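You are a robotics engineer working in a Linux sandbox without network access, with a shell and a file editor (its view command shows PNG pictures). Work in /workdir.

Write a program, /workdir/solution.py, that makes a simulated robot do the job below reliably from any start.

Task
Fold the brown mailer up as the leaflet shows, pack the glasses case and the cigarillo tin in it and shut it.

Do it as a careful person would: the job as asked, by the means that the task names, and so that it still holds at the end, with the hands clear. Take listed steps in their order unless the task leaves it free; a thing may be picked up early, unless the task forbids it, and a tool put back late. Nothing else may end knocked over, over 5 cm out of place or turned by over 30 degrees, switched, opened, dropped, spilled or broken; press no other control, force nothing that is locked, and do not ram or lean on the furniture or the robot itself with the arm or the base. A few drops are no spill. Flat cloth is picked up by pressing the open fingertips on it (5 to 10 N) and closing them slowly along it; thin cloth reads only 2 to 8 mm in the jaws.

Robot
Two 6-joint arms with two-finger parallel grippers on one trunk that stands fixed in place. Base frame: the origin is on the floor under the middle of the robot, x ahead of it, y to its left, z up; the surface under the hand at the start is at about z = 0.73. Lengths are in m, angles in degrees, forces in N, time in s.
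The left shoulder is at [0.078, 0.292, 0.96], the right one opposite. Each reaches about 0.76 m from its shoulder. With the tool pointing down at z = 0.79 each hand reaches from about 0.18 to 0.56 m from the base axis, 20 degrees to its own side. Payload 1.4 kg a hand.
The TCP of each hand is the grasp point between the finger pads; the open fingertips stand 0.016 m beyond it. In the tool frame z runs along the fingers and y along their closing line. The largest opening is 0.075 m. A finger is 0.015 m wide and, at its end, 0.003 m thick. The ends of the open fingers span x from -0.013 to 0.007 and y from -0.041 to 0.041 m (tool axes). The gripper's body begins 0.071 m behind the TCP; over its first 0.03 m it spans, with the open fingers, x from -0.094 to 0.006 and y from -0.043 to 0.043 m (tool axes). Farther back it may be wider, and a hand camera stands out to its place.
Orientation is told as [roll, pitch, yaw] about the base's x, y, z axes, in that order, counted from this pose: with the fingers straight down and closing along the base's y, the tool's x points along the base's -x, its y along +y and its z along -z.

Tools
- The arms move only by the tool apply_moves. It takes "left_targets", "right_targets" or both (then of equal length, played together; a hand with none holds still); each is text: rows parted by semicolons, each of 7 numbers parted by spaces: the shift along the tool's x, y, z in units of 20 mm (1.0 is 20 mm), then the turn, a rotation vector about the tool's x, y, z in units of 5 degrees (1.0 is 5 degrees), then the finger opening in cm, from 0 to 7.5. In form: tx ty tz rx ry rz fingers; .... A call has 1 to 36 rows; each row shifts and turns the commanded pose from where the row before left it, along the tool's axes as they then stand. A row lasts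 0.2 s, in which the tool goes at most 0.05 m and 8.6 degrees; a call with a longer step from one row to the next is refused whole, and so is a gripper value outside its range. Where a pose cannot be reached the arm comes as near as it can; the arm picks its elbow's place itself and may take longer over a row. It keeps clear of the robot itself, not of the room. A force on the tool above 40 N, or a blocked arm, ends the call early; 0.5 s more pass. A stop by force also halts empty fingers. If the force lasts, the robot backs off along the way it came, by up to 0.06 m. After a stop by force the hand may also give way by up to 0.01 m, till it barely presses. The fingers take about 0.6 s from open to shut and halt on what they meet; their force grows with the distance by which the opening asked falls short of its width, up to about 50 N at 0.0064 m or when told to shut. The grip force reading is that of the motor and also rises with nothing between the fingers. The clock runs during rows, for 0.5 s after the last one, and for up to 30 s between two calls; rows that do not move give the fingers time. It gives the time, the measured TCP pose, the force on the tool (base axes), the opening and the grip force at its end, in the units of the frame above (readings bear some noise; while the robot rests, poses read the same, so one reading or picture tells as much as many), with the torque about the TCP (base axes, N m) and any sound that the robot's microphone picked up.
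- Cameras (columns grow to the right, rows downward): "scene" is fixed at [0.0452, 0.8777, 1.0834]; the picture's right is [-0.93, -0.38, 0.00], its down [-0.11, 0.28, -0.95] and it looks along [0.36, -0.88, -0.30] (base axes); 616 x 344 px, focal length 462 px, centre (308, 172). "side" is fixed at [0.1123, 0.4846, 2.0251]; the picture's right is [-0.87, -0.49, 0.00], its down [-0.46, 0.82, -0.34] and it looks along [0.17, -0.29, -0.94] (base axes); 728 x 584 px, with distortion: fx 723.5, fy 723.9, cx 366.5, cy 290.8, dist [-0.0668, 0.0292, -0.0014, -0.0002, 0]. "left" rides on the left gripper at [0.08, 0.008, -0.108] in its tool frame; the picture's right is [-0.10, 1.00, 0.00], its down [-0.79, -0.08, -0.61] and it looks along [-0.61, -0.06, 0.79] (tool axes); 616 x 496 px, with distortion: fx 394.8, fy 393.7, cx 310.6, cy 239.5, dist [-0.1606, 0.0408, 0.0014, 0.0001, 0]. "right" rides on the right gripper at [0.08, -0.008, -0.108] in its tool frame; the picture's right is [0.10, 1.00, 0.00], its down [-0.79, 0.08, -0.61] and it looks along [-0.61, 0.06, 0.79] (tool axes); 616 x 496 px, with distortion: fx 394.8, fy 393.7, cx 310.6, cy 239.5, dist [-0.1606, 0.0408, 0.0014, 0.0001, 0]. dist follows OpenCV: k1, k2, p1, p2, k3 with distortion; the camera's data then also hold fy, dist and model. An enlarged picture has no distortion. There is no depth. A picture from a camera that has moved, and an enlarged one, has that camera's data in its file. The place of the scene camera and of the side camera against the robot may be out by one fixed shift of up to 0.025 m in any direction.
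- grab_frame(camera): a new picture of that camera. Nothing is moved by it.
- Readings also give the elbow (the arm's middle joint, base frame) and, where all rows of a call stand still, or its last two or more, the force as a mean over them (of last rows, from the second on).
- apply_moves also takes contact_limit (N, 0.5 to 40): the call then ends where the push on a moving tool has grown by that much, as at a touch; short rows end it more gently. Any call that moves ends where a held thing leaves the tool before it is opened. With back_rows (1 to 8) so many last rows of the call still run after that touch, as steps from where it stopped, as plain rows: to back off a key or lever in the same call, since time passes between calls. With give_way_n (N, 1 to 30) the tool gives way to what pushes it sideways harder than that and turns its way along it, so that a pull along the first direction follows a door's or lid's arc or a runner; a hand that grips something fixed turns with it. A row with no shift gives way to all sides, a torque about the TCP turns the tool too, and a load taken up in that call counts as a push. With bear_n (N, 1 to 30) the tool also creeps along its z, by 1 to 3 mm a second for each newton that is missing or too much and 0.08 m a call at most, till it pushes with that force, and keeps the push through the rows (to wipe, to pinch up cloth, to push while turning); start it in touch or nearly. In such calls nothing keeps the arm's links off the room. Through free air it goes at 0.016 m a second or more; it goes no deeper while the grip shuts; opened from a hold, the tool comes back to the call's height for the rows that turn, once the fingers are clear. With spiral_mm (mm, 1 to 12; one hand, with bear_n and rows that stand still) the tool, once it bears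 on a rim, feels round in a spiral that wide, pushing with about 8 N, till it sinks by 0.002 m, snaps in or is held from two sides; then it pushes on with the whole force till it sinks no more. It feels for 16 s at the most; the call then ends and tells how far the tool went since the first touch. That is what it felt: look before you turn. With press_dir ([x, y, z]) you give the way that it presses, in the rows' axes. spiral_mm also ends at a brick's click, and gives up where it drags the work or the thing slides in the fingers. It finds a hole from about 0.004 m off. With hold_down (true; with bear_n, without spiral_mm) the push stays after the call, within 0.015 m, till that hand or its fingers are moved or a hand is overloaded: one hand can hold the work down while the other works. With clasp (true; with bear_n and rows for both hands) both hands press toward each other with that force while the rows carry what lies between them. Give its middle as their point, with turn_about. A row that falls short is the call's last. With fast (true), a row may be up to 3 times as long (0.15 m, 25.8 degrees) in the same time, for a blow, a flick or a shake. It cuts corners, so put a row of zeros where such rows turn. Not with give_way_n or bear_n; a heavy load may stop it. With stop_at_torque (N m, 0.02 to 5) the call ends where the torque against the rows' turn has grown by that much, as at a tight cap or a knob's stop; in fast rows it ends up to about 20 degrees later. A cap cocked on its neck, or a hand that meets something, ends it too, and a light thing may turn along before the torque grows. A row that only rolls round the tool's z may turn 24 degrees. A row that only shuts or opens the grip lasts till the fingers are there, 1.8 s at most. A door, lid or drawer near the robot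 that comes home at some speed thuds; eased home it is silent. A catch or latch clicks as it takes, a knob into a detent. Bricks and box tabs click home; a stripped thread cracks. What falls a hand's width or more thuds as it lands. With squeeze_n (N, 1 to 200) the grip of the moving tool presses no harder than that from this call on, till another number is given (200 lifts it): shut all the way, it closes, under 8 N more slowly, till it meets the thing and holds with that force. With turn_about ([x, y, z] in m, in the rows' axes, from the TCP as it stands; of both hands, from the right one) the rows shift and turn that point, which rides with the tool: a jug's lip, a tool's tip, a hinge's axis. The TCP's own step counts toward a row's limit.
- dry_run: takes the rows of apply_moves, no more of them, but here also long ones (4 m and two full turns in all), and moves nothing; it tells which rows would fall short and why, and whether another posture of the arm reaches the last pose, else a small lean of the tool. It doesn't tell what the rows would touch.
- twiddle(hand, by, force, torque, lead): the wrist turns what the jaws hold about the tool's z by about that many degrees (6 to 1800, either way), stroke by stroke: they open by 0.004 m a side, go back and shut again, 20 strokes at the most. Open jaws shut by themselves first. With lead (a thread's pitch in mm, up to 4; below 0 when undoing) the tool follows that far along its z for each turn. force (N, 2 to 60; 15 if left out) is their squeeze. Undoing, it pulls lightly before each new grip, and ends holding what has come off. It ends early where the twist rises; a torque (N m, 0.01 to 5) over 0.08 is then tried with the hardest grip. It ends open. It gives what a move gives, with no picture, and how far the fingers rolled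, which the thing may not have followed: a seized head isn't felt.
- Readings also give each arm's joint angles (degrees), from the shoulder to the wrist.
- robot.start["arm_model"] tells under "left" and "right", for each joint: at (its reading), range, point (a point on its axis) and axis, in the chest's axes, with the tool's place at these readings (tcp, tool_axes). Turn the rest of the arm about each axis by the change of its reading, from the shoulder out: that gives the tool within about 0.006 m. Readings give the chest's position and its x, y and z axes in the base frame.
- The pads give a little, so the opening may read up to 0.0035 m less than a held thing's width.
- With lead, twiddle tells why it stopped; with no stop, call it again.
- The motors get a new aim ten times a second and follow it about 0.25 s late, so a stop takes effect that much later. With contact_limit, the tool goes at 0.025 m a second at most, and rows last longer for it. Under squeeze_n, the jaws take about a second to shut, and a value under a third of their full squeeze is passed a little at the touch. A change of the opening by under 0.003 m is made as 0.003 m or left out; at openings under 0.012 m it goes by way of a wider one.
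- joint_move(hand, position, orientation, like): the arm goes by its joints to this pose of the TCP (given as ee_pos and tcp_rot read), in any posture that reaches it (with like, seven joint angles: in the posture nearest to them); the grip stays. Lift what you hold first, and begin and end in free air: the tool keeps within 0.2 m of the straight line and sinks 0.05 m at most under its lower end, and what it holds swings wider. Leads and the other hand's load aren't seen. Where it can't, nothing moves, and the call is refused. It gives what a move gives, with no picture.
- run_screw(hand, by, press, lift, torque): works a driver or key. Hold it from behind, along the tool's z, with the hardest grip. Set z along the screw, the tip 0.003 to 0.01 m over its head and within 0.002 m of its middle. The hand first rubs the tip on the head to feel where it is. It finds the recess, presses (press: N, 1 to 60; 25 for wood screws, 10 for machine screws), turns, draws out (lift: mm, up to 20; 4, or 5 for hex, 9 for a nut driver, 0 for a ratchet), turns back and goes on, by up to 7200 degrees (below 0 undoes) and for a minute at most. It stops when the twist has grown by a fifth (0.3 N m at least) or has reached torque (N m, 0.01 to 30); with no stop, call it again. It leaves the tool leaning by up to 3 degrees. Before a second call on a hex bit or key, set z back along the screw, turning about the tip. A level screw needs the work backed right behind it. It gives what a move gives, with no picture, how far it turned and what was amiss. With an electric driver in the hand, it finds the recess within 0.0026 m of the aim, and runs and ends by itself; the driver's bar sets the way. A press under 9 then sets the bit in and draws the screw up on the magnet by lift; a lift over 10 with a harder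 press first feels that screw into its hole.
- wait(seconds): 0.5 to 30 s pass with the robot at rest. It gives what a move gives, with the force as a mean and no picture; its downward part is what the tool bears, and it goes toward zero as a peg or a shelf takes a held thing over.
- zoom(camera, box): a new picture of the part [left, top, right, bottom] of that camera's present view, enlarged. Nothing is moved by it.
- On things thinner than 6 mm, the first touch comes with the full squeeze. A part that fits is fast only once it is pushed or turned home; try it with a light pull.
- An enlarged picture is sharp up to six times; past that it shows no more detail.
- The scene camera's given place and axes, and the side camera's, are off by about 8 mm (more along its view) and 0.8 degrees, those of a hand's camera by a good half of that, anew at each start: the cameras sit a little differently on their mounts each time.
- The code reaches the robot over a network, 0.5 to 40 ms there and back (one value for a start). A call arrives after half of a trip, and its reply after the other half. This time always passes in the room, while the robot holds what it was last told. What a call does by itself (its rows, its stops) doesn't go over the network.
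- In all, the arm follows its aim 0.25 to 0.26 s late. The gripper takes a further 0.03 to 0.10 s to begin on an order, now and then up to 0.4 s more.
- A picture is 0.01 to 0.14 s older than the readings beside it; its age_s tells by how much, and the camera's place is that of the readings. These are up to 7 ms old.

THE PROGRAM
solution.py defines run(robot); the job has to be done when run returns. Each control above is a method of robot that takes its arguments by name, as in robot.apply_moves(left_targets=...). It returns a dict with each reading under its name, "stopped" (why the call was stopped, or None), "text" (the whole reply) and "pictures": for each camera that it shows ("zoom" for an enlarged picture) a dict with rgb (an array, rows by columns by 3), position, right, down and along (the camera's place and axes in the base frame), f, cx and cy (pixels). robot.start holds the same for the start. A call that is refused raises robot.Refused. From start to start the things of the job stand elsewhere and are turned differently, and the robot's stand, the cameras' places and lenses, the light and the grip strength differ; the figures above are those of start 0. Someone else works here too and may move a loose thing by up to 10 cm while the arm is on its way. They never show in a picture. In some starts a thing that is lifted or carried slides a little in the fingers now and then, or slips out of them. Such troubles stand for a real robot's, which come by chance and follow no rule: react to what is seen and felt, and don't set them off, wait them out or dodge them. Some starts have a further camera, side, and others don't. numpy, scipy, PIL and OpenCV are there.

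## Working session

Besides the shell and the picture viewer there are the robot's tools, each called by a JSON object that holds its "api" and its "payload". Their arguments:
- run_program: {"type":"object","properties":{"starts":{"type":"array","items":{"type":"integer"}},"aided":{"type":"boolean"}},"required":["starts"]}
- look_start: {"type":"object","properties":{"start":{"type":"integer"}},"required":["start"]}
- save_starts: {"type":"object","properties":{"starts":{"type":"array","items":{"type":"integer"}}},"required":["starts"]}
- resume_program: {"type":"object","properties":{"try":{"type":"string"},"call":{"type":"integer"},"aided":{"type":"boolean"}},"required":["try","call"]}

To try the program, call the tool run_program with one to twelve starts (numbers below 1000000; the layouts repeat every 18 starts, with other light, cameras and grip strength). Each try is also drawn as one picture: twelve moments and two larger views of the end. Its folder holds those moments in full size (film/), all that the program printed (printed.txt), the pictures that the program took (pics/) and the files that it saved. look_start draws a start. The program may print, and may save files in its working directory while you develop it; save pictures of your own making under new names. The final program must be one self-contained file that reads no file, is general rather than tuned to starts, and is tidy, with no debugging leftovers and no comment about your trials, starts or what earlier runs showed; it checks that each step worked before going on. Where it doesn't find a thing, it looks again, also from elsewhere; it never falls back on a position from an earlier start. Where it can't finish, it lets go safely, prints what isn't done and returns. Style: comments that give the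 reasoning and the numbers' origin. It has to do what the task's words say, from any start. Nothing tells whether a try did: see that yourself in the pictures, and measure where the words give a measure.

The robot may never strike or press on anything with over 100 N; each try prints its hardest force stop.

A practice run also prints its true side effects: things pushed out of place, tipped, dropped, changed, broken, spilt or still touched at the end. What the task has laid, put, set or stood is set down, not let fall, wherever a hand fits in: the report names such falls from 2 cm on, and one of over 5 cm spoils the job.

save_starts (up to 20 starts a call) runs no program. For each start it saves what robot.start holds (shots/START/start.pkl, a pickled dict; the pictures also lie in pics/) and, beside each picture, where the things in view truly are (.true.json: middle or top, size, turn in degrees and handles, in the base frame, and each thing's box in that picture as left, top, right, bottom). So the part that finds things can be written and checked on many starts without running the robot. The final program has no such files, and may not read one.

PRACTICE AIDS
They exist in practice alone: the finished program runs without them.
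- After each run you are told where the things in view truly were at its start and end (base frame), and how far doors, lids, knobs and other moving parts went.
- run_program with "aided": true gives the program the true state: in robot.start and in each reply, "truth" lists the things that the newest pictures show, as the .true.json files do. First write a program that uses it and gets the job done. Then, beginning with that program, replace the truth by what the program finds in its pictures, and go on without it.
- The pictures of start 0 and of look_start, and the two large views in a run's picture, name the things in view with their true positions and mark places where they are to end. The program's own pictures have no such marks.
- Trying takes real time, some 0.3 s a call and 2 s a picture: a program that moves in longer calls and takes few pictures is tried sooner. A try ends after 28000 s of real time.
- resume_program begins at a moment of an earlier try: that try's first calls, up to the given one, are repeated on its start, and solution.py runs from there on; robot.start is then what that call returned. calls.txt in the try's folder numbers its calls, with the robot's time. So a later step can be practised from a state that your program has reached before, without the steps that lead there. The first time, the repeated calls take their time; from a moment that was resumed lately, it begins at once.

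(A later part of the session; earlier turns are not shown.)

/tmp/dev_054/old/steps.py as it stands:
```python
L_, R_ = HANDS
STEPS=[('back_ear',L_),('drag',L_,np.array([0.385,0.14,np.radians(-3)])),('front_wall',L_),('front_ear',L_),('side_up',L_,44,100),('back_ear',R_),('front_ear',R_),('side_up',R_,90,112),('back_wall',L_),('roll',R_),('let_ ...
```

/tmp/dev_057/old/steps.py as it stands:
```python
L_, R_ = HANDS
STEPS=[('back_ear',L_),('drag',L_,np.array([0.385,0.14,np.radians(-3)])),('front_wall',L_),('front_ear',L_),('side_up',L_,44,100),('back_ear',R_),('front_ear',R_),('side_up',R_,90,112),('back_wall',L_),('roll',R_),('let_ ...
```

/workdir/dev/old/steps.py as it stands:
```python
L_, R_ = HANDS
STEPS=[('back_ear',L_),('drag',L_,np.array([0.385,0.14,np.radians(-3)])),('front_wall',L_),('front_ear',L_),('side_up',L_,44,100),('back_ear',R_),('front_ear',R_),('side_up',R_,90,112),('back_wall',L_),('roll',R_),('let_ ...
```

```bash
cd /workdir; wc dev/*.py | tail -30; cat /tmp/sub.py; cat dev/all.sh
```

```text
   329   2189  16604 dev/arm.py
    98    518   3650 dev/base.py
    71    628   3720 dev/body.py
   139   1129   8796 dev/dbg.py
   386   3003  21828 dev/est.py
    34    243   2010 dev/feas.py
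   306   2011  15919 dev/job.py
    85    606   4692 dev/loc.py
    29    100   1234 dev/looks.py
    16    139   1006 dev/off.py
    13     68    787 dev/pic.py
    25    114   1754 dev/rec.py
    17     61    894 dev/sheet.py
   198   2234  16708 dev/sim.py
   614   4778  34604 dev/steps.py
    10     28    609 dev/t2.py
    25    119   1820 dev/t7.py
     7     19    310 dev/t8.py
     5     19    285 dev/tab.py
   184   1394   9892 dev/vis.py
  2591  19400 147122 total

def sub(f, a, b, n=1):
    s = open(f).read()
    assert s.count(a) >= 1, (f, a)
    assert n == 0 or s.count(a) == n, (f, a, s.count(a))
    open(f, 'w').write(s.replace(a, b))
#!/bin/bash
# all.sh [extra python line] : debug build ; all.sh final : final build
cd /workdir/dev
if [ "$1" = final ]; then ./mk.sh base.py body.py vis.py est.py arm.py job.py steps.py; else echo "$1" > /tmp/extra.py; ./mk.sh base.py body.py vis.py est.py arm.py job.py steps.py dbg.py /tmp/extra.py; fi
```

```bash
cd /workdir; cat dev/steps.py
```

```text
# ---------------------------------------------------------------- the steps

# How a side wall stands after a failed roll (sprung back, or down but not clicked), and the lid once the hand has left it.
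WALL_STATES = {h: [{'outer' + n: a, 'top' + n: b, 'inner' + n: c} for a, b, c in ((52, 52, 62), (90, 70, 110))] for h, n in LETTER.items()}
LID_STATES = [{'lid': 91, 'flap': 88}, {'lid': 55, 'flap': 57}]


class Job(Bench):
    """A crease keeps about 0.56 of the angle to which it was bent and held, so 90 degrees take some 155."""

    def edge_lift(self, P, R):
        """Way points that lift a flat panel by friction, one open finger's pad pressed against its cut edge: near, bite, lift, off."""
        c, e, L = P.hinge, P.e, P.length
        need = MOMENT * P.width / L
        # Friction (0.5) must carry the lift with some to spare. A side panel gets less, or its other creases would buckle.
        press, top = (min(1 + 3 * need, 10.5), 50) if len(P.names) == 1 else (5, 70)

        def at(r, z, force=(0, 0, 0)):
            return self.way(c + e * r + UP * z, R, 7.5, force, np.sign(R[:, 1] @ e))

        lift = []
        for deg in range(5, top + 1, 5):
            r, t = rise(e, deg)
            lift.append(at(L * r @ e, L * r[2], t * need * min(1, deg / 20) - r * press * (1 - deg / 150)))
        bite = [at(L + 6, 0, -3 * UP), at(L, 0, -4.5 * e - 1.5 * UP), at(L, 0, -press * e)]
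        return [at(L + 7, 30), at(L + 6, 8)], bite, lift, [at(L * r @ e + 10, L * r[2] + 2), at(L + 9, L * 0.6)]

    def raise_edge(self, h, P, R):
        """Leaves the panel standing some 17 degrees high, enough to get a finger behind it."""
        near = self.edge_lift(P, R)[0]
        self.travel(h, near[0])
        self.move({h: near[1:]}, 0.012)
        self.look()
        near, bite, lift, off = self.edge_lift(P, R)
        self.move({h: near[1:]})
        self.settle(h)
        self.move({h: bite[:1]}, 0.004)
        high = np.clip((self.arm[h].true()[0] - bite[0].p)[2], -0.002, 0.005)  # the fingertip has felt where the table is
        bite, lift = [[w._replace(p=w.p + UP * high) for w in ways] for ways in (bite, lift)]
        self.move({h: bite[1:2]}, 0.003)
        self.work(h, bite[2:] + lift, 0.006)
        self.work(h, off, 0.01)
        self.look(3, **{P.names[0]: 18})
        if self.angle(*P.names) < 8:
            raise Halt('the panel did not come up')

    def push(self, hinge, e, length, deg, need, R, grip, drop=12, press=2.2):
        """The outer finger's pad against the back of a panel that stands at deg, overlapping its edge by drop mm.

        While the panel is low, the finger also presses toward the crease so as not to slip off."""
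        r, t = rise(e, deg)
        across = np.cross(e, UP)
        down = unit(R[:, 2] - across * (R[:, 2] @ across))
        tip = r * length + down * min(drop, length * r[2] - 4) if down @ t < 0 else r * (length - drop)
        force = need * (t - r * np.interp(deg, (20, 45, 90), (press, 0.6 * press, 0)))
        return self.way(hinge + UP * 1.5 + tip - t * 1.5, R, grip, force, np.sign(R[:, 1] @ e))

    def push_over(self, h, P, R, ways, step, rest):
        """Gets behind the panel, raising it first if it lies flat, and pushes it along ways(), which starts from its angle."""
        lies_flat = self.angle(*P.names) < 10
        if lies_flat:
            self.raise_edge(h, P, R)
        path = ways()
        first = self.nudged(path[0], P.e * 10)
        if lies_flat:
            self.move({h: [slack(first, 0.02)]}, 0.015)
        else:
            self.travel(h, slack(first, 0.02))
        self.move({h: [first]}, 0.015)
        self.work(h, path, step, rest)
        return path

    def crease_flat(self, h, panel, attitude, options, top, spots, enough=0.015, **also):
        """Folds a panel of the flat blank over to top degrees. An option is (place, lean along the crease, tilt, opening)."""
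        name = panel(options[0]).names[0]

        def over(o, start):
            P = panel(o)
            need = MOMENT * P.width / (P.length - 8)
            # The front wall's flat ears land on the side panels at the end and have to bend too.
            last, press = (2.6, 1.6) if name == 'front' else (1, 2)
            return [self.push(P.hinge, P.e, P.length, deg, need * np.interp(deg, (start, start + 18, 130, 150), (0.3, 1, 1, last)),
                              attitude(o, o[2]), o[3], press=press) for deg in np.linspace(start, top, 24)]

        def plan(o):
            near, bite, lift, _ = self.edge_lift(panel(o), attitude(o, 7))
            return [near[1], bite[2], lift[-1]] + few(over(o, 20))

        o = self.pair(h, options, plan, spots, [n for n in ('bearL', 'bearR') if n != name], enough, **{name: top})
        self.push_over(h, panel(o), attitude(o, 7), lambda: over(o, self.angle(name)), 0.007, 20 if name == 'front' else 12)
        back = [slack(w) for w in over(o, 0.6 * top - 15)[::-4]]
        self.work(h, back + [slack(back[-1], 0.04)], 0.015)
        self.look(3, **{name: 86}, **also)

    def back_ear(self, h):
        s = SIDE[h]
        self.crease_flat(h, lambda o: Flap(['bear' + LETTER[h]], np.array([o[0], s * 95, 0]), s * V, 54.3, 62),
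                         lambda o, tilt: lean(0, o[1], -s * tilt), list(product([88], (0, 12, 24, 36), (10, 25, 40), [3])),
                         150, [(30, -s * 20), (30, -s * 50), (10, -s * 50)])

    def front_wall(self, h):
        """The hand pushes as nearly in line with the holding one as room allows, or it would turn the blank."""
        s = SIDE[h]
        self.crease_flat(h, lambda o: Flap(['front'], np.array([-59, s * o[0], 0]), -U, 68, 190),
                         lambda o, tilt: turn(V, -tilt) @ lean(s * 90, 0, -s * o[1]),
                         [(v, roll, 7, 5) for v in (26, 33, 40, 48, 58) for roll in (24, 30)],
                         157, [(28, 0)], 0.005, fearL=-16, fearR=-16)

    def on_panel(self, name, uv, along, edge, grip, force=(0, 0, 0), tip=None, **folds):
        """The jaws astride a panel, folded as given: fingertips at uv, fingers along and straight edge facing these ways of the blank."""
        R, t = self.panel(name, **folds)
        z = unit(along)
        x = unit(edge - z * (z @ edge))
        return self.way(R @ [*uv, 0] + t, R @ np.column_stack([x, np.cross(z, x), z]), grip, force, tip=tip)

    def front_ear(self, h):
        """Grips the ear of the standing front wall and turns it in.

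        An option is (slant, how far the hand is turned at first, further slant that it takes on to reach the end)."""
        s, name = SIDE[h], 'fear' + LETTER[h]

        def at(o, deg, grip=0, wall=91, lag=0):  # a little inward: any pull outward would undo the front wall's crease
            slant = o[0] + np.interp(deg - lag - ear, (7, 45), (0, o[2]))
            return self.on_panel(name, (-99, s * 132), turn(UP, s * slant) @ U, -s * V, grip, **{'front': wall, name: deg})

        def astride(o, deg, wall, spare=0, push=0):
            """The hand is turned to o[1] already; its nearer pad lies spare mm from the end of the ear, which stands at deg."""
            w, behind = at(o, o[1], 0, wall, o[1] - deg), np.radians(o[1] - deg)
            grip = min(7.5, 4 + (o[1] - ear) * 0.07)
            off = w.R[:, 1] * np.sign(w.R[:, 1] @ (at(o, o[1] - 10, 0, wall, o[1] - 10 - deg).p - w.p))
            shift = w.R[:, 0] * max(0, 48 - 54 * np.cos(behind)) + off * (54 * np.sin(behind) + 1.5 + spare - grip * 5) - UP * 10
            return Way(w.p + shift / 1000, w.R, grip, np.r_[-off * push, np.cross(w.R @ TIP, -off * push) * 0.5])

        def open_round(o):
            return astride(o, ear, self.angle('front'), np.interp(o[1] - ear, (0, 35), (18, 7)))

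        def drawn(o):
            return [astride(o, deg, 91, 0, 2.5) for deg in np.arange(o[1] - 26, ear - 4, -7)[::-1]]

        ear = self.angle(name)
        options = [(slant, ear + ahead, more) for more in (0, 7, 13) for ahead in (0, 20, 35, 50, 62, 72) for slant in (0, -15, 15)]
        o = self.pair(h, options, lambda o: [open_round(o)] + drawn(o)[::-3] + [at(o, deg) for deg in (max(o[1], 20), 90, 120, 153)],
                      [(30, -s * 20), (30, -s * 50), (10, -s * 50)], **{name: 153})
        self.travel(h, slack(open_round(o), 0.05))
        self.look()
        ear = self.angle(name)
        self.move({h: [open_round(o)]})
        self.move({h: drawn(o) + [at(o, o[1], self.arm[h].aim.grip), at(o, o[1])]}, 0.01, rest=2, squeeze_n=20)
        self.gripped(h, 0.003, 0.015)  # the ear may still lie slantwise in the jaws
        self.move({h: [at(o, deg) for deg in np.arange(153, o[1], -8)[::-1]]}, deg=8.3, rest=12)
        self.move({h: [at(o, deg) for deg in range(140, 89, -10)] + [at(o, 90, 2)]}, rest=1)
        self.lift_off(h, 0.05)
        self.look(3, **{name: 85})

    def inner_hinge(self, h, u, outer, hook):
        """Where the inner wall turns, with the hook's bend shared alike by the two creases of the top strip."""
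        e = SIDE[h] * V
        return U * u + e * 98.2 + rise(e, outer)[0] * 68.1 + rise(e, outer + hook / 2)[0] * 6.7

    def side_up(self, h, outer, hook):
        """Creases a side: the outer wall up to one angle, then the hook (top strip and inner wall) over to the other."""
        s, n = SIDE[h], LETTER[h]
        P = Flap(['top' + n, 'inner' + n], np.array([-5, s * 170, 0]), s * V, 68.3, 112)

        def path(o):
            now = self.angle('outer' + n), max(self.angle(*P.names), 18)
            keys = [now, (5, 45), (0.3 * outer, 55), (0.55 * outer, 55), (0.83 * outer, 55), (outer, 65), (outer, 90), (outer, hook)]
            return [self.push(self.inner_hinge(h, -5, A, K), s * V, 65.3, A + K, 1.8, lean(0, o[0], -s * o[1]),
                              np.interp(A + K, (20, 60), (4.5, 3)), 15, 1.5) for A, K in via(np.maximum(keys, now), 29)]

        def plan(o):
            near, bite, lift, _ = self.edge_lift(P, lean(0, o[0], -s * 7))
            return [near[1], bite[2], lift[-1]] + few(path(o))

        o = self.pair(h, list(product((0, 12, 24, 36), (15, 30))), plan, [(10, -s * 30), (10, -s * 55), (-12, -s * 20), (-12, -s * 45)])
        ways = self.push_over(h, P, lean(0, o[0], -s * 7), lambda: path(o), 0.01, 8)
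        self.work(h, [slack(w, 0.003) for w in ways[:12:-3]] + [slack(ways[13], 0.05)], 0.015)
        self.world.expect(3, **{'inner' + n: 8})
        self.look(3, **{'outer' + n: 0.54 * outer, 'top' + n: 0.43 * hook})

    def back_wall(self, h):
        """Swings the back wall up by its ear, as far as the hand can pitch in one stroke. Once it stands, the hand keeps it there."""
        s, g, start = SIDE[h], OTHER[h], self.angle('back')

        def stroke(pitch):
            end = min(94, start + 48 - pitch)
            return [self.on_ear(h, deg, 48 - end + deg, 0, -UP * np.interp(deg, (55, 90), (0, 6))) for deg in np.linspace(start, end, 9)], end

        pitch = self.pair(h, [p for p in (-20, -12, -4, 4, 12, 20) if p > min(start - 56, 19)], lambda p: few(stroke(p)[0], 3),
                          [(-10, -s * 10), (10, -s * 20), (-20, -s * 30)], back=90)
        if np.linalg.norm(stroke(pitch)[0][0].p - self.arm[h].aim.p) > 0.03:
            self.travel(h, slack(stroke(pitch)[0][0], 0.045)._replace(grip=4))
            self.look()
        ways, end = stroke(pitch)
        self.move({h: [slack(ways[0])._replace(grip=3)]}, 0.015)
        self.move({h: [slack(ways[0])]}, rest=2, squeeze_n=50)
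        self.gripped(h, 0.003)
        if start > 18:  # the lid is off the table, so the mailer now fits where the last steps need it
            self.place = FINAL_PLACE + U * np.clip(self.place[0] - FINAL_PLACE[0], 0, 0.01)
        if not self.in_place():
            hold, was = self.arm[g].aim, self.world.pose
            self.lift_off(g, 0.02)
            self.slide({h: self.on_ear(h, start, 48 - end + start, 0, -2 * UP), g: self.arm[g].aim})
            hold = self.carried(hold, was, self.place)
            self.move({g: [slack(hold), hold]}, 0.01)
            self.look(8, 5, back=start)
            ways = stroke(pitch)[0]
        self.move({h: ways}, rest=3)
        if end > 88:
            self.move({h: [self.on_ear(h, 91, 45, 0, -10 * UP)]})
            self.lift_off(g, 0.11)
            self.look(3, 5, back=89)
        else:
            back = ways[::-1][:1 + int(8 * 24 / (end - start))]
            self.move({h: back + [slack(back[-1])._replace(grip=3)]}, rest=1)
            self.look(3, back=0.37 * end)

    def heel(self, h, z, grip, down=0):
        """At a pitch of 47 degrees the gripper's heel reaches a side wall's ridge while the fingers still pinch its foot."""
        return self.way((-36, SIDE[h] * 94.8, z), lean(0, 47), grip, -down * UP, tip=HEEL)

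    def press_home(self, h):
        """Pinches a rolled wall, which brings its tabs over their slots, and presses on its ridge, harder by steps."""
        arm = self.arm[h]
        for z, squeeze in ((83, 35), (81, 50), (78, 50), (84, 50), (80, 50)):  # the tabs may drag on the floor: then lower and harder
            self.move({h: [self.heel(h, z, 1.6), self.heel(h, z + 4, 0)]}, rest=5, squeeze_n=squeeze)
            if not 0.004 < arm.opening < 0.0105:  # two walls and an ear are 9 mm
                continue
            for level, down in ((77, 0), (75, 1), (73, 3), (73, 8), (73, 13), (73, 18)):
                self.move({h: [self.heel(h, level, 0, down)]}, 0.005, rest=1, squeeze_n=5)  # a light pinch keeps the tabs in line
                if arm.felt > (21 if 'click' in self.heard else 29):  # well under the robot's stop at 40 N
                    break
            self.move({h: [self.heel(h, 78, 0)]}, 0.005, rest=1)
            self.move({h: [self.heel(h, 78, 1.6)]}, rest=1)
            if 'click' in self.heard:
                return

    def roll(self, h):
        """Rolls a side wall over its two ears with the corner in the open jaws, pinches it, and presses its tabs home."""
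        s, n = SIDE[h], LETTER[h]
        e, outer, hook = s * V, self.angle('outer' + n), self.angle('top' + n, 'inner' + n)
        pinched = outer + hook > 240

        def at(u, pitch, v, z, tilt, grip, inward, down):
            return self.way((u, s * v, z), lean(0, pitch, -s * tilt), grip, -e * inward - UP * down, s)

        def swing(o):
            """The inner finger leads the hook over the ears, the outer one brings the wall up behind it."""
            ways, low = [], min(outer, 60)
            for a in np.linspace(low - 10, 82, 14):
                k, r, need = [np.interp(a, (low, low + 17, 82), x) for x in ((hook, hook + 8, max(70, hook + 8)), (22, 22, 28), (0.3, 2, 2.7))]
                along, t = rise(e, a + k)
                p = self.inner_hinge(h, 0, a, 10) + UP * 1.5 + along * r - t * 1.5
                span = np.clip(p[2] - 30, 0, 42)
                ways.append(at(*o, p @ e + span, p[2] - span, 45, span / 7, -need * t @ e, -need * t[2]))
            return ways

        def close(o):
            keys = [(*o, 47, 45, 6, 2.5, 2), (*o, 48, 30, 5.4, 3, 2.5), (*o, 47, 15, 4.8, 3, 3),
< truncated lines 262-347 >
...ame] = self.goods[name], self.spot(h, name, floor, self.goods[name])
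            if (np.abs(self.goods[name] - was) < [0.02, 0.02, 0.2]).all():
                self.travel(h, slack(pick(o), 0.03))
                self.settle(h)
                near = self.spot(h, name, floor, self.goods[name])
                if (np.abs(near - self.goods[name]) < [0.02, 0.02, 0.2]).all():
                    break
                self.goods[name] = near
        else:
            raise Lost('the %s does not stay where it is seen' % name)
        self.move({h: [pick(o)]}, 0.008)
        self.taken_from = pick(o)._replace(grip=0)
        self.move({h: [self.taken_from]}, rest=4, squeeze_n=25)
        self.gripped(h, GOODS[name][0][1])
        self.arm[h].load = name
        self.move({h: [slack(self.taken_from, 0.03)]})
        return o[1:]

    def pack(self, name):
        """Lays the thing lengthwise on what is in the box already, in the very middle: the wings come down 10 mm from its ends."""
        h, size = 'right', GOODS[name][0]
        arm, wide = self.arm[h], size[1] * 100 + 0.7
        level = TABLE + 2 * HALF + sum(GOODS[n][0][2] for n in self.packed)
        high, off = TABLE + 0.095 - level, 0  # the walls are 68 mm high

        def put(slant, grip=0, up=0):
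            return slack(self.jaws(np.r_[self.to_base([-2, -1000 * off, 0])[:2], self.world.pose[2] + np.pi / 2], level, 0, slant, grip), up)

        self.park('left')
        gripped_at, slant = self.pick_up(h, name, lambda slant: [put(slant, wide, high), put(slant, wide)])
        droop = size[0] / 2 * np.sin(np.radians(slant - gripped_at))
        high += droop
        self.travel(h, self.nudged(put(slant, 0, high), [-35, -200, 0]))
        self.look()
        self.gripped(h, size[1])
        self.move({h: [self.nudged(put(slant, 0, high), -20 * U), put(slant, 0, high)]})
        self.settle(h)
        off = self.in_jaws(h, name, gripped_at)
        self.move({h: [put(slant, 0, high - 0.01)]})
        self.settle(h)
        self.move({h: [put(slant, 0, 0.012 + droop)]}, 0.012)
        if (arm.true()[0] - arm.aim.p)[2] > 0.015:
            raise Halt('the %s does not go into the box' % name)
        arm.load = None
        self.move({h: [put(slant, 0, -0.002)]}, 0.008, rest=1, squeeze_n=8)
        self.move({h: [put(slant, wide)]}, rest=2)
        self.move({h: [put(slant, wide, high), self.nudged(put(slant, wide, high), [-20, -20, 10])]})
        if not self.inside(name, self.look(3)):
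            raise Lost('the %s is not in the box' % name)
        self.packed.append(name)

    def inside(self, name, views):
        """Whether some view shows 15 square cm of that thing's colour through the box's mouth."""
        for view in views:
            Rc, eye, _ = self.world.camera(view, self.world.x)
            mouth = np.array([self.to_base([u, v, 68]) for u, v in ((-59, -92), (59, -92), (59, 92), (-59, 92))])
            C = (mouth - eye) @ Rc
            if C[:, 2].min() > 0.02:
                shown = cv2.fillConvexPoly(np.zeros_like(view.hidden), view.pix(C).astype(np.int32), 1) & coloured(view, name)
                if shown.sum() * (C[:, 2].mean() / view.f[0]) ** 2 > 0.0015 * 0.5:
                    return True
        return False

    def flap(self, h):
        """Bends the flap to about 105 degrees only: its spring against the front wall is what keeps the lid shut."""
        s = SIDE[h]

        def at(o, deg, grip=0, pull=0, lid=0):
            D = turn(UP, s * o[0])
            return self.on_panel('flap', (241.5 + 22, s * 45), D @ -U, D @ V * s, grip, pull * U, TIP, lid=lid, flap=deg)

        def path(o):
            start = self.angle('flap')
            return [at(o, deg, 0, np.interp(deg - start, (0, 15), (0, 2.2))) for deg in np.linspace(start, o[1], 15)]

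        def astride(grip, back=0):
            w = at(o, self.angle('flap'), grip, 0, self.angle('lid'))
            return w._replace(p=w.p - w.R[:, 2] * back)

        o = self.pair(h, [(slant, top) for top in (104, 94, 84) for slant in (90, 78, 66)], lambda o: few(path(o)),
                      [(-59, -s * 30), (-59, -s * 50)], enough=0.004, flap=105, lid=3)
        self.travel(h, astride(4, 0.06))
        self.look()
        self.move({h: [astride(4)]}, 0.02)
        self.settle(h)
        self.move({h: [astride(0)]}, rest=2, squeeze_n=50)
        self.gripped(h, 0.003)
        self.work(h, path(o), 0.02, rest=8)
        self.work(h, [at(o, deg) for deg in np.linspace(o[1], 0.56 * o[1], 7)[1:]], 0.02)
        self.let_go(h, 3, 0.06)
        self.world.expect(3, lid=0)
        self.look(3, flap=0.55 * o[1])

    def wing(self, h):
        """One finger pushes the wing round, then the jaws pinch it against the lid, so that it stays past 90 degrees."""
        s, name = SIDE[h], 'wing' + LETTER[h]

        def at(o, deg, need=0, off=0, grip=7.5):
            """The front finger's innermost corner on the wing's outer face; the lid gives by 3 degrees a newton."""
            lid = self.angle('lid') + 3 * need * np.cos(np.radians(deg))
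            R, t = self.panel(name, lid=lid, **{name: deg})
            hand = lean(s * o[0], 0, -s * o[1])
            tip = TIP + [-0.005 * s * np.sign(hand[1, 0]), -np.sign(hand[0, 1]) * grip / 200, 0]
            spot = [187, s * (87.5 + np.interp(deg, (140, 175), (44, 30))), -np.interp(deg, (0, 90), (6, 1.5)) - off]
            return self.way(R @ spot + t, hand, grip, R @ [0, s * 0.15 * (deg < 100), 1] * need, tip=tip)

        def plan(o):
            return [at(o, 0, 0, 14)] + [at(o, deg, 3.2) for deg in (0, 50, 90, 125)] + [at(o, 175, 0, 0, 0.6)]

        o = self.pair(h, [(90, 45), (90, 38), (-90, 75), (-90, 68), (90, 32), (-90, 62)], plan,
                      [(-59, -s * 30), (-59, -s * 50), (-59, s * 25)], ('flap',), **{name: 160})
        self.travel(h, self.nudged(at(o, self.angle(name), 0, 14), s * 40 * V))
        self.look()
        start = self.angle(name)
        self.move({h: [at(o, start, 0, 14)]})
        ways = [at(o, deg, np.interp(deg - start, (0, 15), (1, 3.2))) for deg in np.linspace(start, 125, 20)]
        ways += [at(o, deg, need, 0, grip) for deg, need, grip in via([(130, 3.2, 7), (145, 3, 3.5), (160, 1, 1.8), (175, 0, 0.6)], 10)]
        self.work(h, ways, 0.01)
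        self.move({h: [ways[-1]._replace(grip=0)]}, rest=10, squeeze_n=12)
        back = [at(o, deg, 0, 3, grip) for deg, grip in via([(160, 2.5), (135, 5), (110, 7), (85, 7.5)], 7)]
        self.work(h, back + [self.nudged(back[-1], s * 40 * V)], 0.025)
        self.world.expect(3, lid=self.angle('lid'))
        self.look(3, **{name: 98})

    def on_lid(self, h, roll, lid, flap, pitch, r, spare, back, down):
        """One fingertip on the flap, r from its crease, the other on the lid or spare short of it, pushing back and down so hard."""
        (A, a), (B, b) = [self.panel(n, lid=lid, flap=flap) for n in ('lid', 'flap')]
        hinge, front, across = A @ [127, 0, -1.5] + a, B @ [241.5 + r, -SIDE[h] * 20, -1.5] + b, turn(V, -pitch) @ U
        span = min((hinge - front) @ A[:, 2] / (across @ A[:, 2]) + spare, 75)
        return self.way(front + across * span / 2, turn(V, -pitch) @ lean(-SIDE[h] * 90, 0, -SIDE[h] * roll), span / 10, U * back - UP * down)

    def reopen(self, h, spots):
        """A lid that has been down yields too easily for its flap to be curled: shut fingers under the flap's end bend it back."""
        def path(o):
            end = rise(U, self.angle('lid') + 90)[0] * 114.5 + rise(U, self.angle('lid', 'flap') + 90)[0] * 61
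            start, R = np.degrees(np.arctan2(end[2], -end[0])), turn(V, -o[0]) @ lean(-SIDE[h] * 90, 0, -SIDE[h] * o[1])
            return [self.push(np.array([56, 0, 68]), -U, np.linalg.norm(end), deg, 1.5, R, 0, 18, 0.5)
                    for deg in np.linspace(start, start + self.angle('lid') + 32, 20)]

        o = self.pair(h, list(product((40, 30), (15, 30))), lambda o: few(path(o)), spots, press=13)
        self.travel(h, self.nudged(path(o)[0], [-25, 0, -5]))
        ways = path(o)
        self.move({h: ways}, 0.015, rest=10)
        self.move({h: [self.nudged(ways[-1], [-130, 0, -20])]})
        self.look(5, 10, lid=4, flap=self.angle('flap'))

    def shut(self, h):
        """Curls the flap under until it rests on the wings, brings the lid down so that all three enter the box, and presses it home."""
        s = SIDE[h]

        def path(o):
            """The forces are those of the two creases on the fingers. The front finger guides the flap in from just over the front wall."""
            lid, flap, pitch = self.angle('lid'), self.angle('flap'), o[1]
            keys = [(lid, flap, pitch, 42, 26, 0, 0), (lid + 7, flap + 16, pitch, 42, 22, 0, 2), (lid + 10, 90, pitch, 40, 18, 1.2, 4.5),
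                    (lid + 11, 105, pitch, 38, 16, 2.6, 6), (lid + 12, 117, pitch - 3, 38, 14, 4, 6.5),
                    (lid + 15, 117, pitch - 6, 38, 0, 3.5, 7), (max(26, lid + 19), 117, pitch - 7, 38, 0, 2.5, 7.5),
                    (38, 117, -6, 38, 0, 3.5, 7.5), (46, 117, -3, 40, 0, 4, 8), (54, 117, 5, 41, 0, 4, 7.5), (62, 117, 14, 40, 0, 3, 7),
                    (70, 115, 18, 32, 0, 1.5, 7)]
            return [self.on_lid(h, o[0], *k) for k in via(keys, 3 * len(keys) - 2)]

        def press(lid, r, pitch, grip, force):
            """The rear finger alone, square on the lid at r from its crease; a push along the lid would make it slide."""
            R, t = self.panel('lid', lid=lid)
            return self.way(R @ [127 + r, -s * 20, -1] + t, turn(V, -pitch) @ lean(-s * 90, 0, -s * o[0]), grip, force * R[:, 2], s)

        o, ridge = (20, 0), [(-25, -s * 95.5)]
        if 15 < self.angle('lid') < 65:
            self.reopen(h, ridge)
        if self.angle('lid') < 65:
            o = self.pair(h, [(roll, pitch) for pitch in (0, 8, 16) for roll in (20, 30)],
                          lambda o: [slack(path(o)[0], 0.025)] + few(path(o), 7), ridge, press=13)
            self.travel(h, slack(path(o)[0], 0.025))
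            self.look()
            ways = path(o)
            self.move({h: ways[:13]}, 0.01, rest=1)
            self.move({h: ways[13:16]}, 0.01, rest=4, squeeze_n=14)  # the jaws must hold the corner before the lid goes on
            down = [press(*k) for k in via([(74, 64, 12, 6.5, 8), (80, 64, 4, 7.5, 9), (91, 64, -4, 7.5, 11)], 7)]
            self.move({h: ways[16:] + down}, 0.01, rest=6)
            self.move({h: [slack(down[-1], up) for up in (0, 0.05)]})
            self.look(5, 8, LID_STATES[1:], **LID_STATES[0])
            if self.angle('lid') < 65:
                raise Halt('the lid sprang open')
        w = press(90, 98, 0, 0, 9)
        self.travel(h, slack(w, 0.05))
        self.move({h: [slack(w), w]}, 0.012, rest=12)
        self.move({h: [slack(w), slack(w, 0.1)]})
        self.look(3, 8, LID_STATES[1:], **LID_STATES[0])

    def steps(self):
        """What is to be done, how, how to tell that it is, and the creases that a failed attempt may have left anywhere."""
        L, R = HANDS

        def crease(what, act, least, *names, also=(), states=()):
            return what, act, lambda: self.angle(*names) >= least, names + also, states

        return [
            ('find the mailer', self.calibrate, lambda: self.table is not None, ()),
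            crease('fold the left back ear', lambda: self.back_ear(L), 65, 'bearL'),
            ('slide the mailer within reach', self.bring_near, lambda: self.place is not None and self.in_place(1.5), ()),
            crease('fold the right back ear', lambda: self.back_ear(R), 65, 'bearR'),
            crease('raise the front wall', lambda: self.front_wall(L), 84, 'front', also=('fearL', 'fearR')),
            crease('fold the left front ear', lambda: self.front_ear(L), 72, 'fearL', also=('front',)),
            crease('crease the left side', lambda: self.side_up(L, 44, 100), 55, 'outerL', 'topL', 'innerL'),
            crease('fold the right front ear', lambda: self.front_ear(R), 72, 'fearR', also=('front',)),
            crease('crease the right side', lambda: self.side_up(R, 90, 112), 80, 'outerR', 'topR', 'innerR'),
            ('raise the back wall and roll the right side', self.first_side, lambda: R in self.rolled,
             ('back', 'outerR', 'topR', 'innerR'), WALL_STATES[R]),
            ('roll the left side', lambda: self.roll(L), lambda: L in self.rolled, ('outerL', 'topL', 'innerL'), WALL_STATES[L]),
            *[('pack the ' + n, lambda n=n: self.pack(n), lambda n=n: n in self.packed, ()) for n in GOODS],
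            crease('fold the flap', lambda: self.flap(R), 42, 'flap', also=('lid',)),
            crease('fold the right wing', lambda: self.wing(R), 88, 'wingR', also=('lid',)),
            crease('fold the left wing', lambda: self.wing(L), 88, 'wingL', also=('lid',)),
            crease('shut the lid', lambda: self.shut(L), 87, 'lid', also=('flap',), states=LID_STATES)]

    def hands_off(self):
        """Frees both hands and raises them; a thing that is still in the jaws is first put back."""
        for h, arm in self.arm.items():
            if arm.load and arm.opening > 0.03:
                self.travel(h, slack(self.taken_from, 0.03))
                self.move({h: [self.taken_from]}, 0.008, rest=1)
            arm.load = None
            if (arm.aim.p + arm.aim.R @ TIP)[2] < TABLE + 0.2:
                self.let_go(h, max(arm.aim.grip, 3) if arm.aim.grip else max(arm.opening * 100 + 0.7, 3), 0.04)

    def recover(self, trouble, creases, states):
        self.hands_off()
        self.world.expect(15, **{n: self.angle(n) for n in creases})
        if not isinstance(trouble, Lost):
            return self.look(8, others=states)
        if self.table is not None:
            for h in HANDS:
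                self.park(h)
            self.survey()

    def attempt(self, what, act, done, creases, states=()):
        """Up to four tries at one step, each from what is seen after the last."""
        trouble = None
        for _ in range(4):
            try:
                if trouble:
                    self.recover(trouble, creases, states)
                    trouble = None
                if not done() and not self.in_place(3) and self.angle('lid') < 20:
                    self.drag()
                if not done():
                    act()
                if done():
                    return
            except (Halt, self.robot.Refused) as error:
                trouble = error
        raise Halt(trouble or 'it does not stay')


def run(robot):
    job = Job(robot)
    todo = job.steps()
    try:
        while todo:
            job.attempt(*todo[0])
            todo.pop(0)
    except Halt as why:
        print('Not done: %s (%s).' % (', '.join(step[0] for step in todo), why))
    try:
        job.hands_off()
        for h in HANDS:
            job.park(h)
    except (Halt, robot.Refused) as why:
        print('The hands could not be parked (%s).' % why)
```

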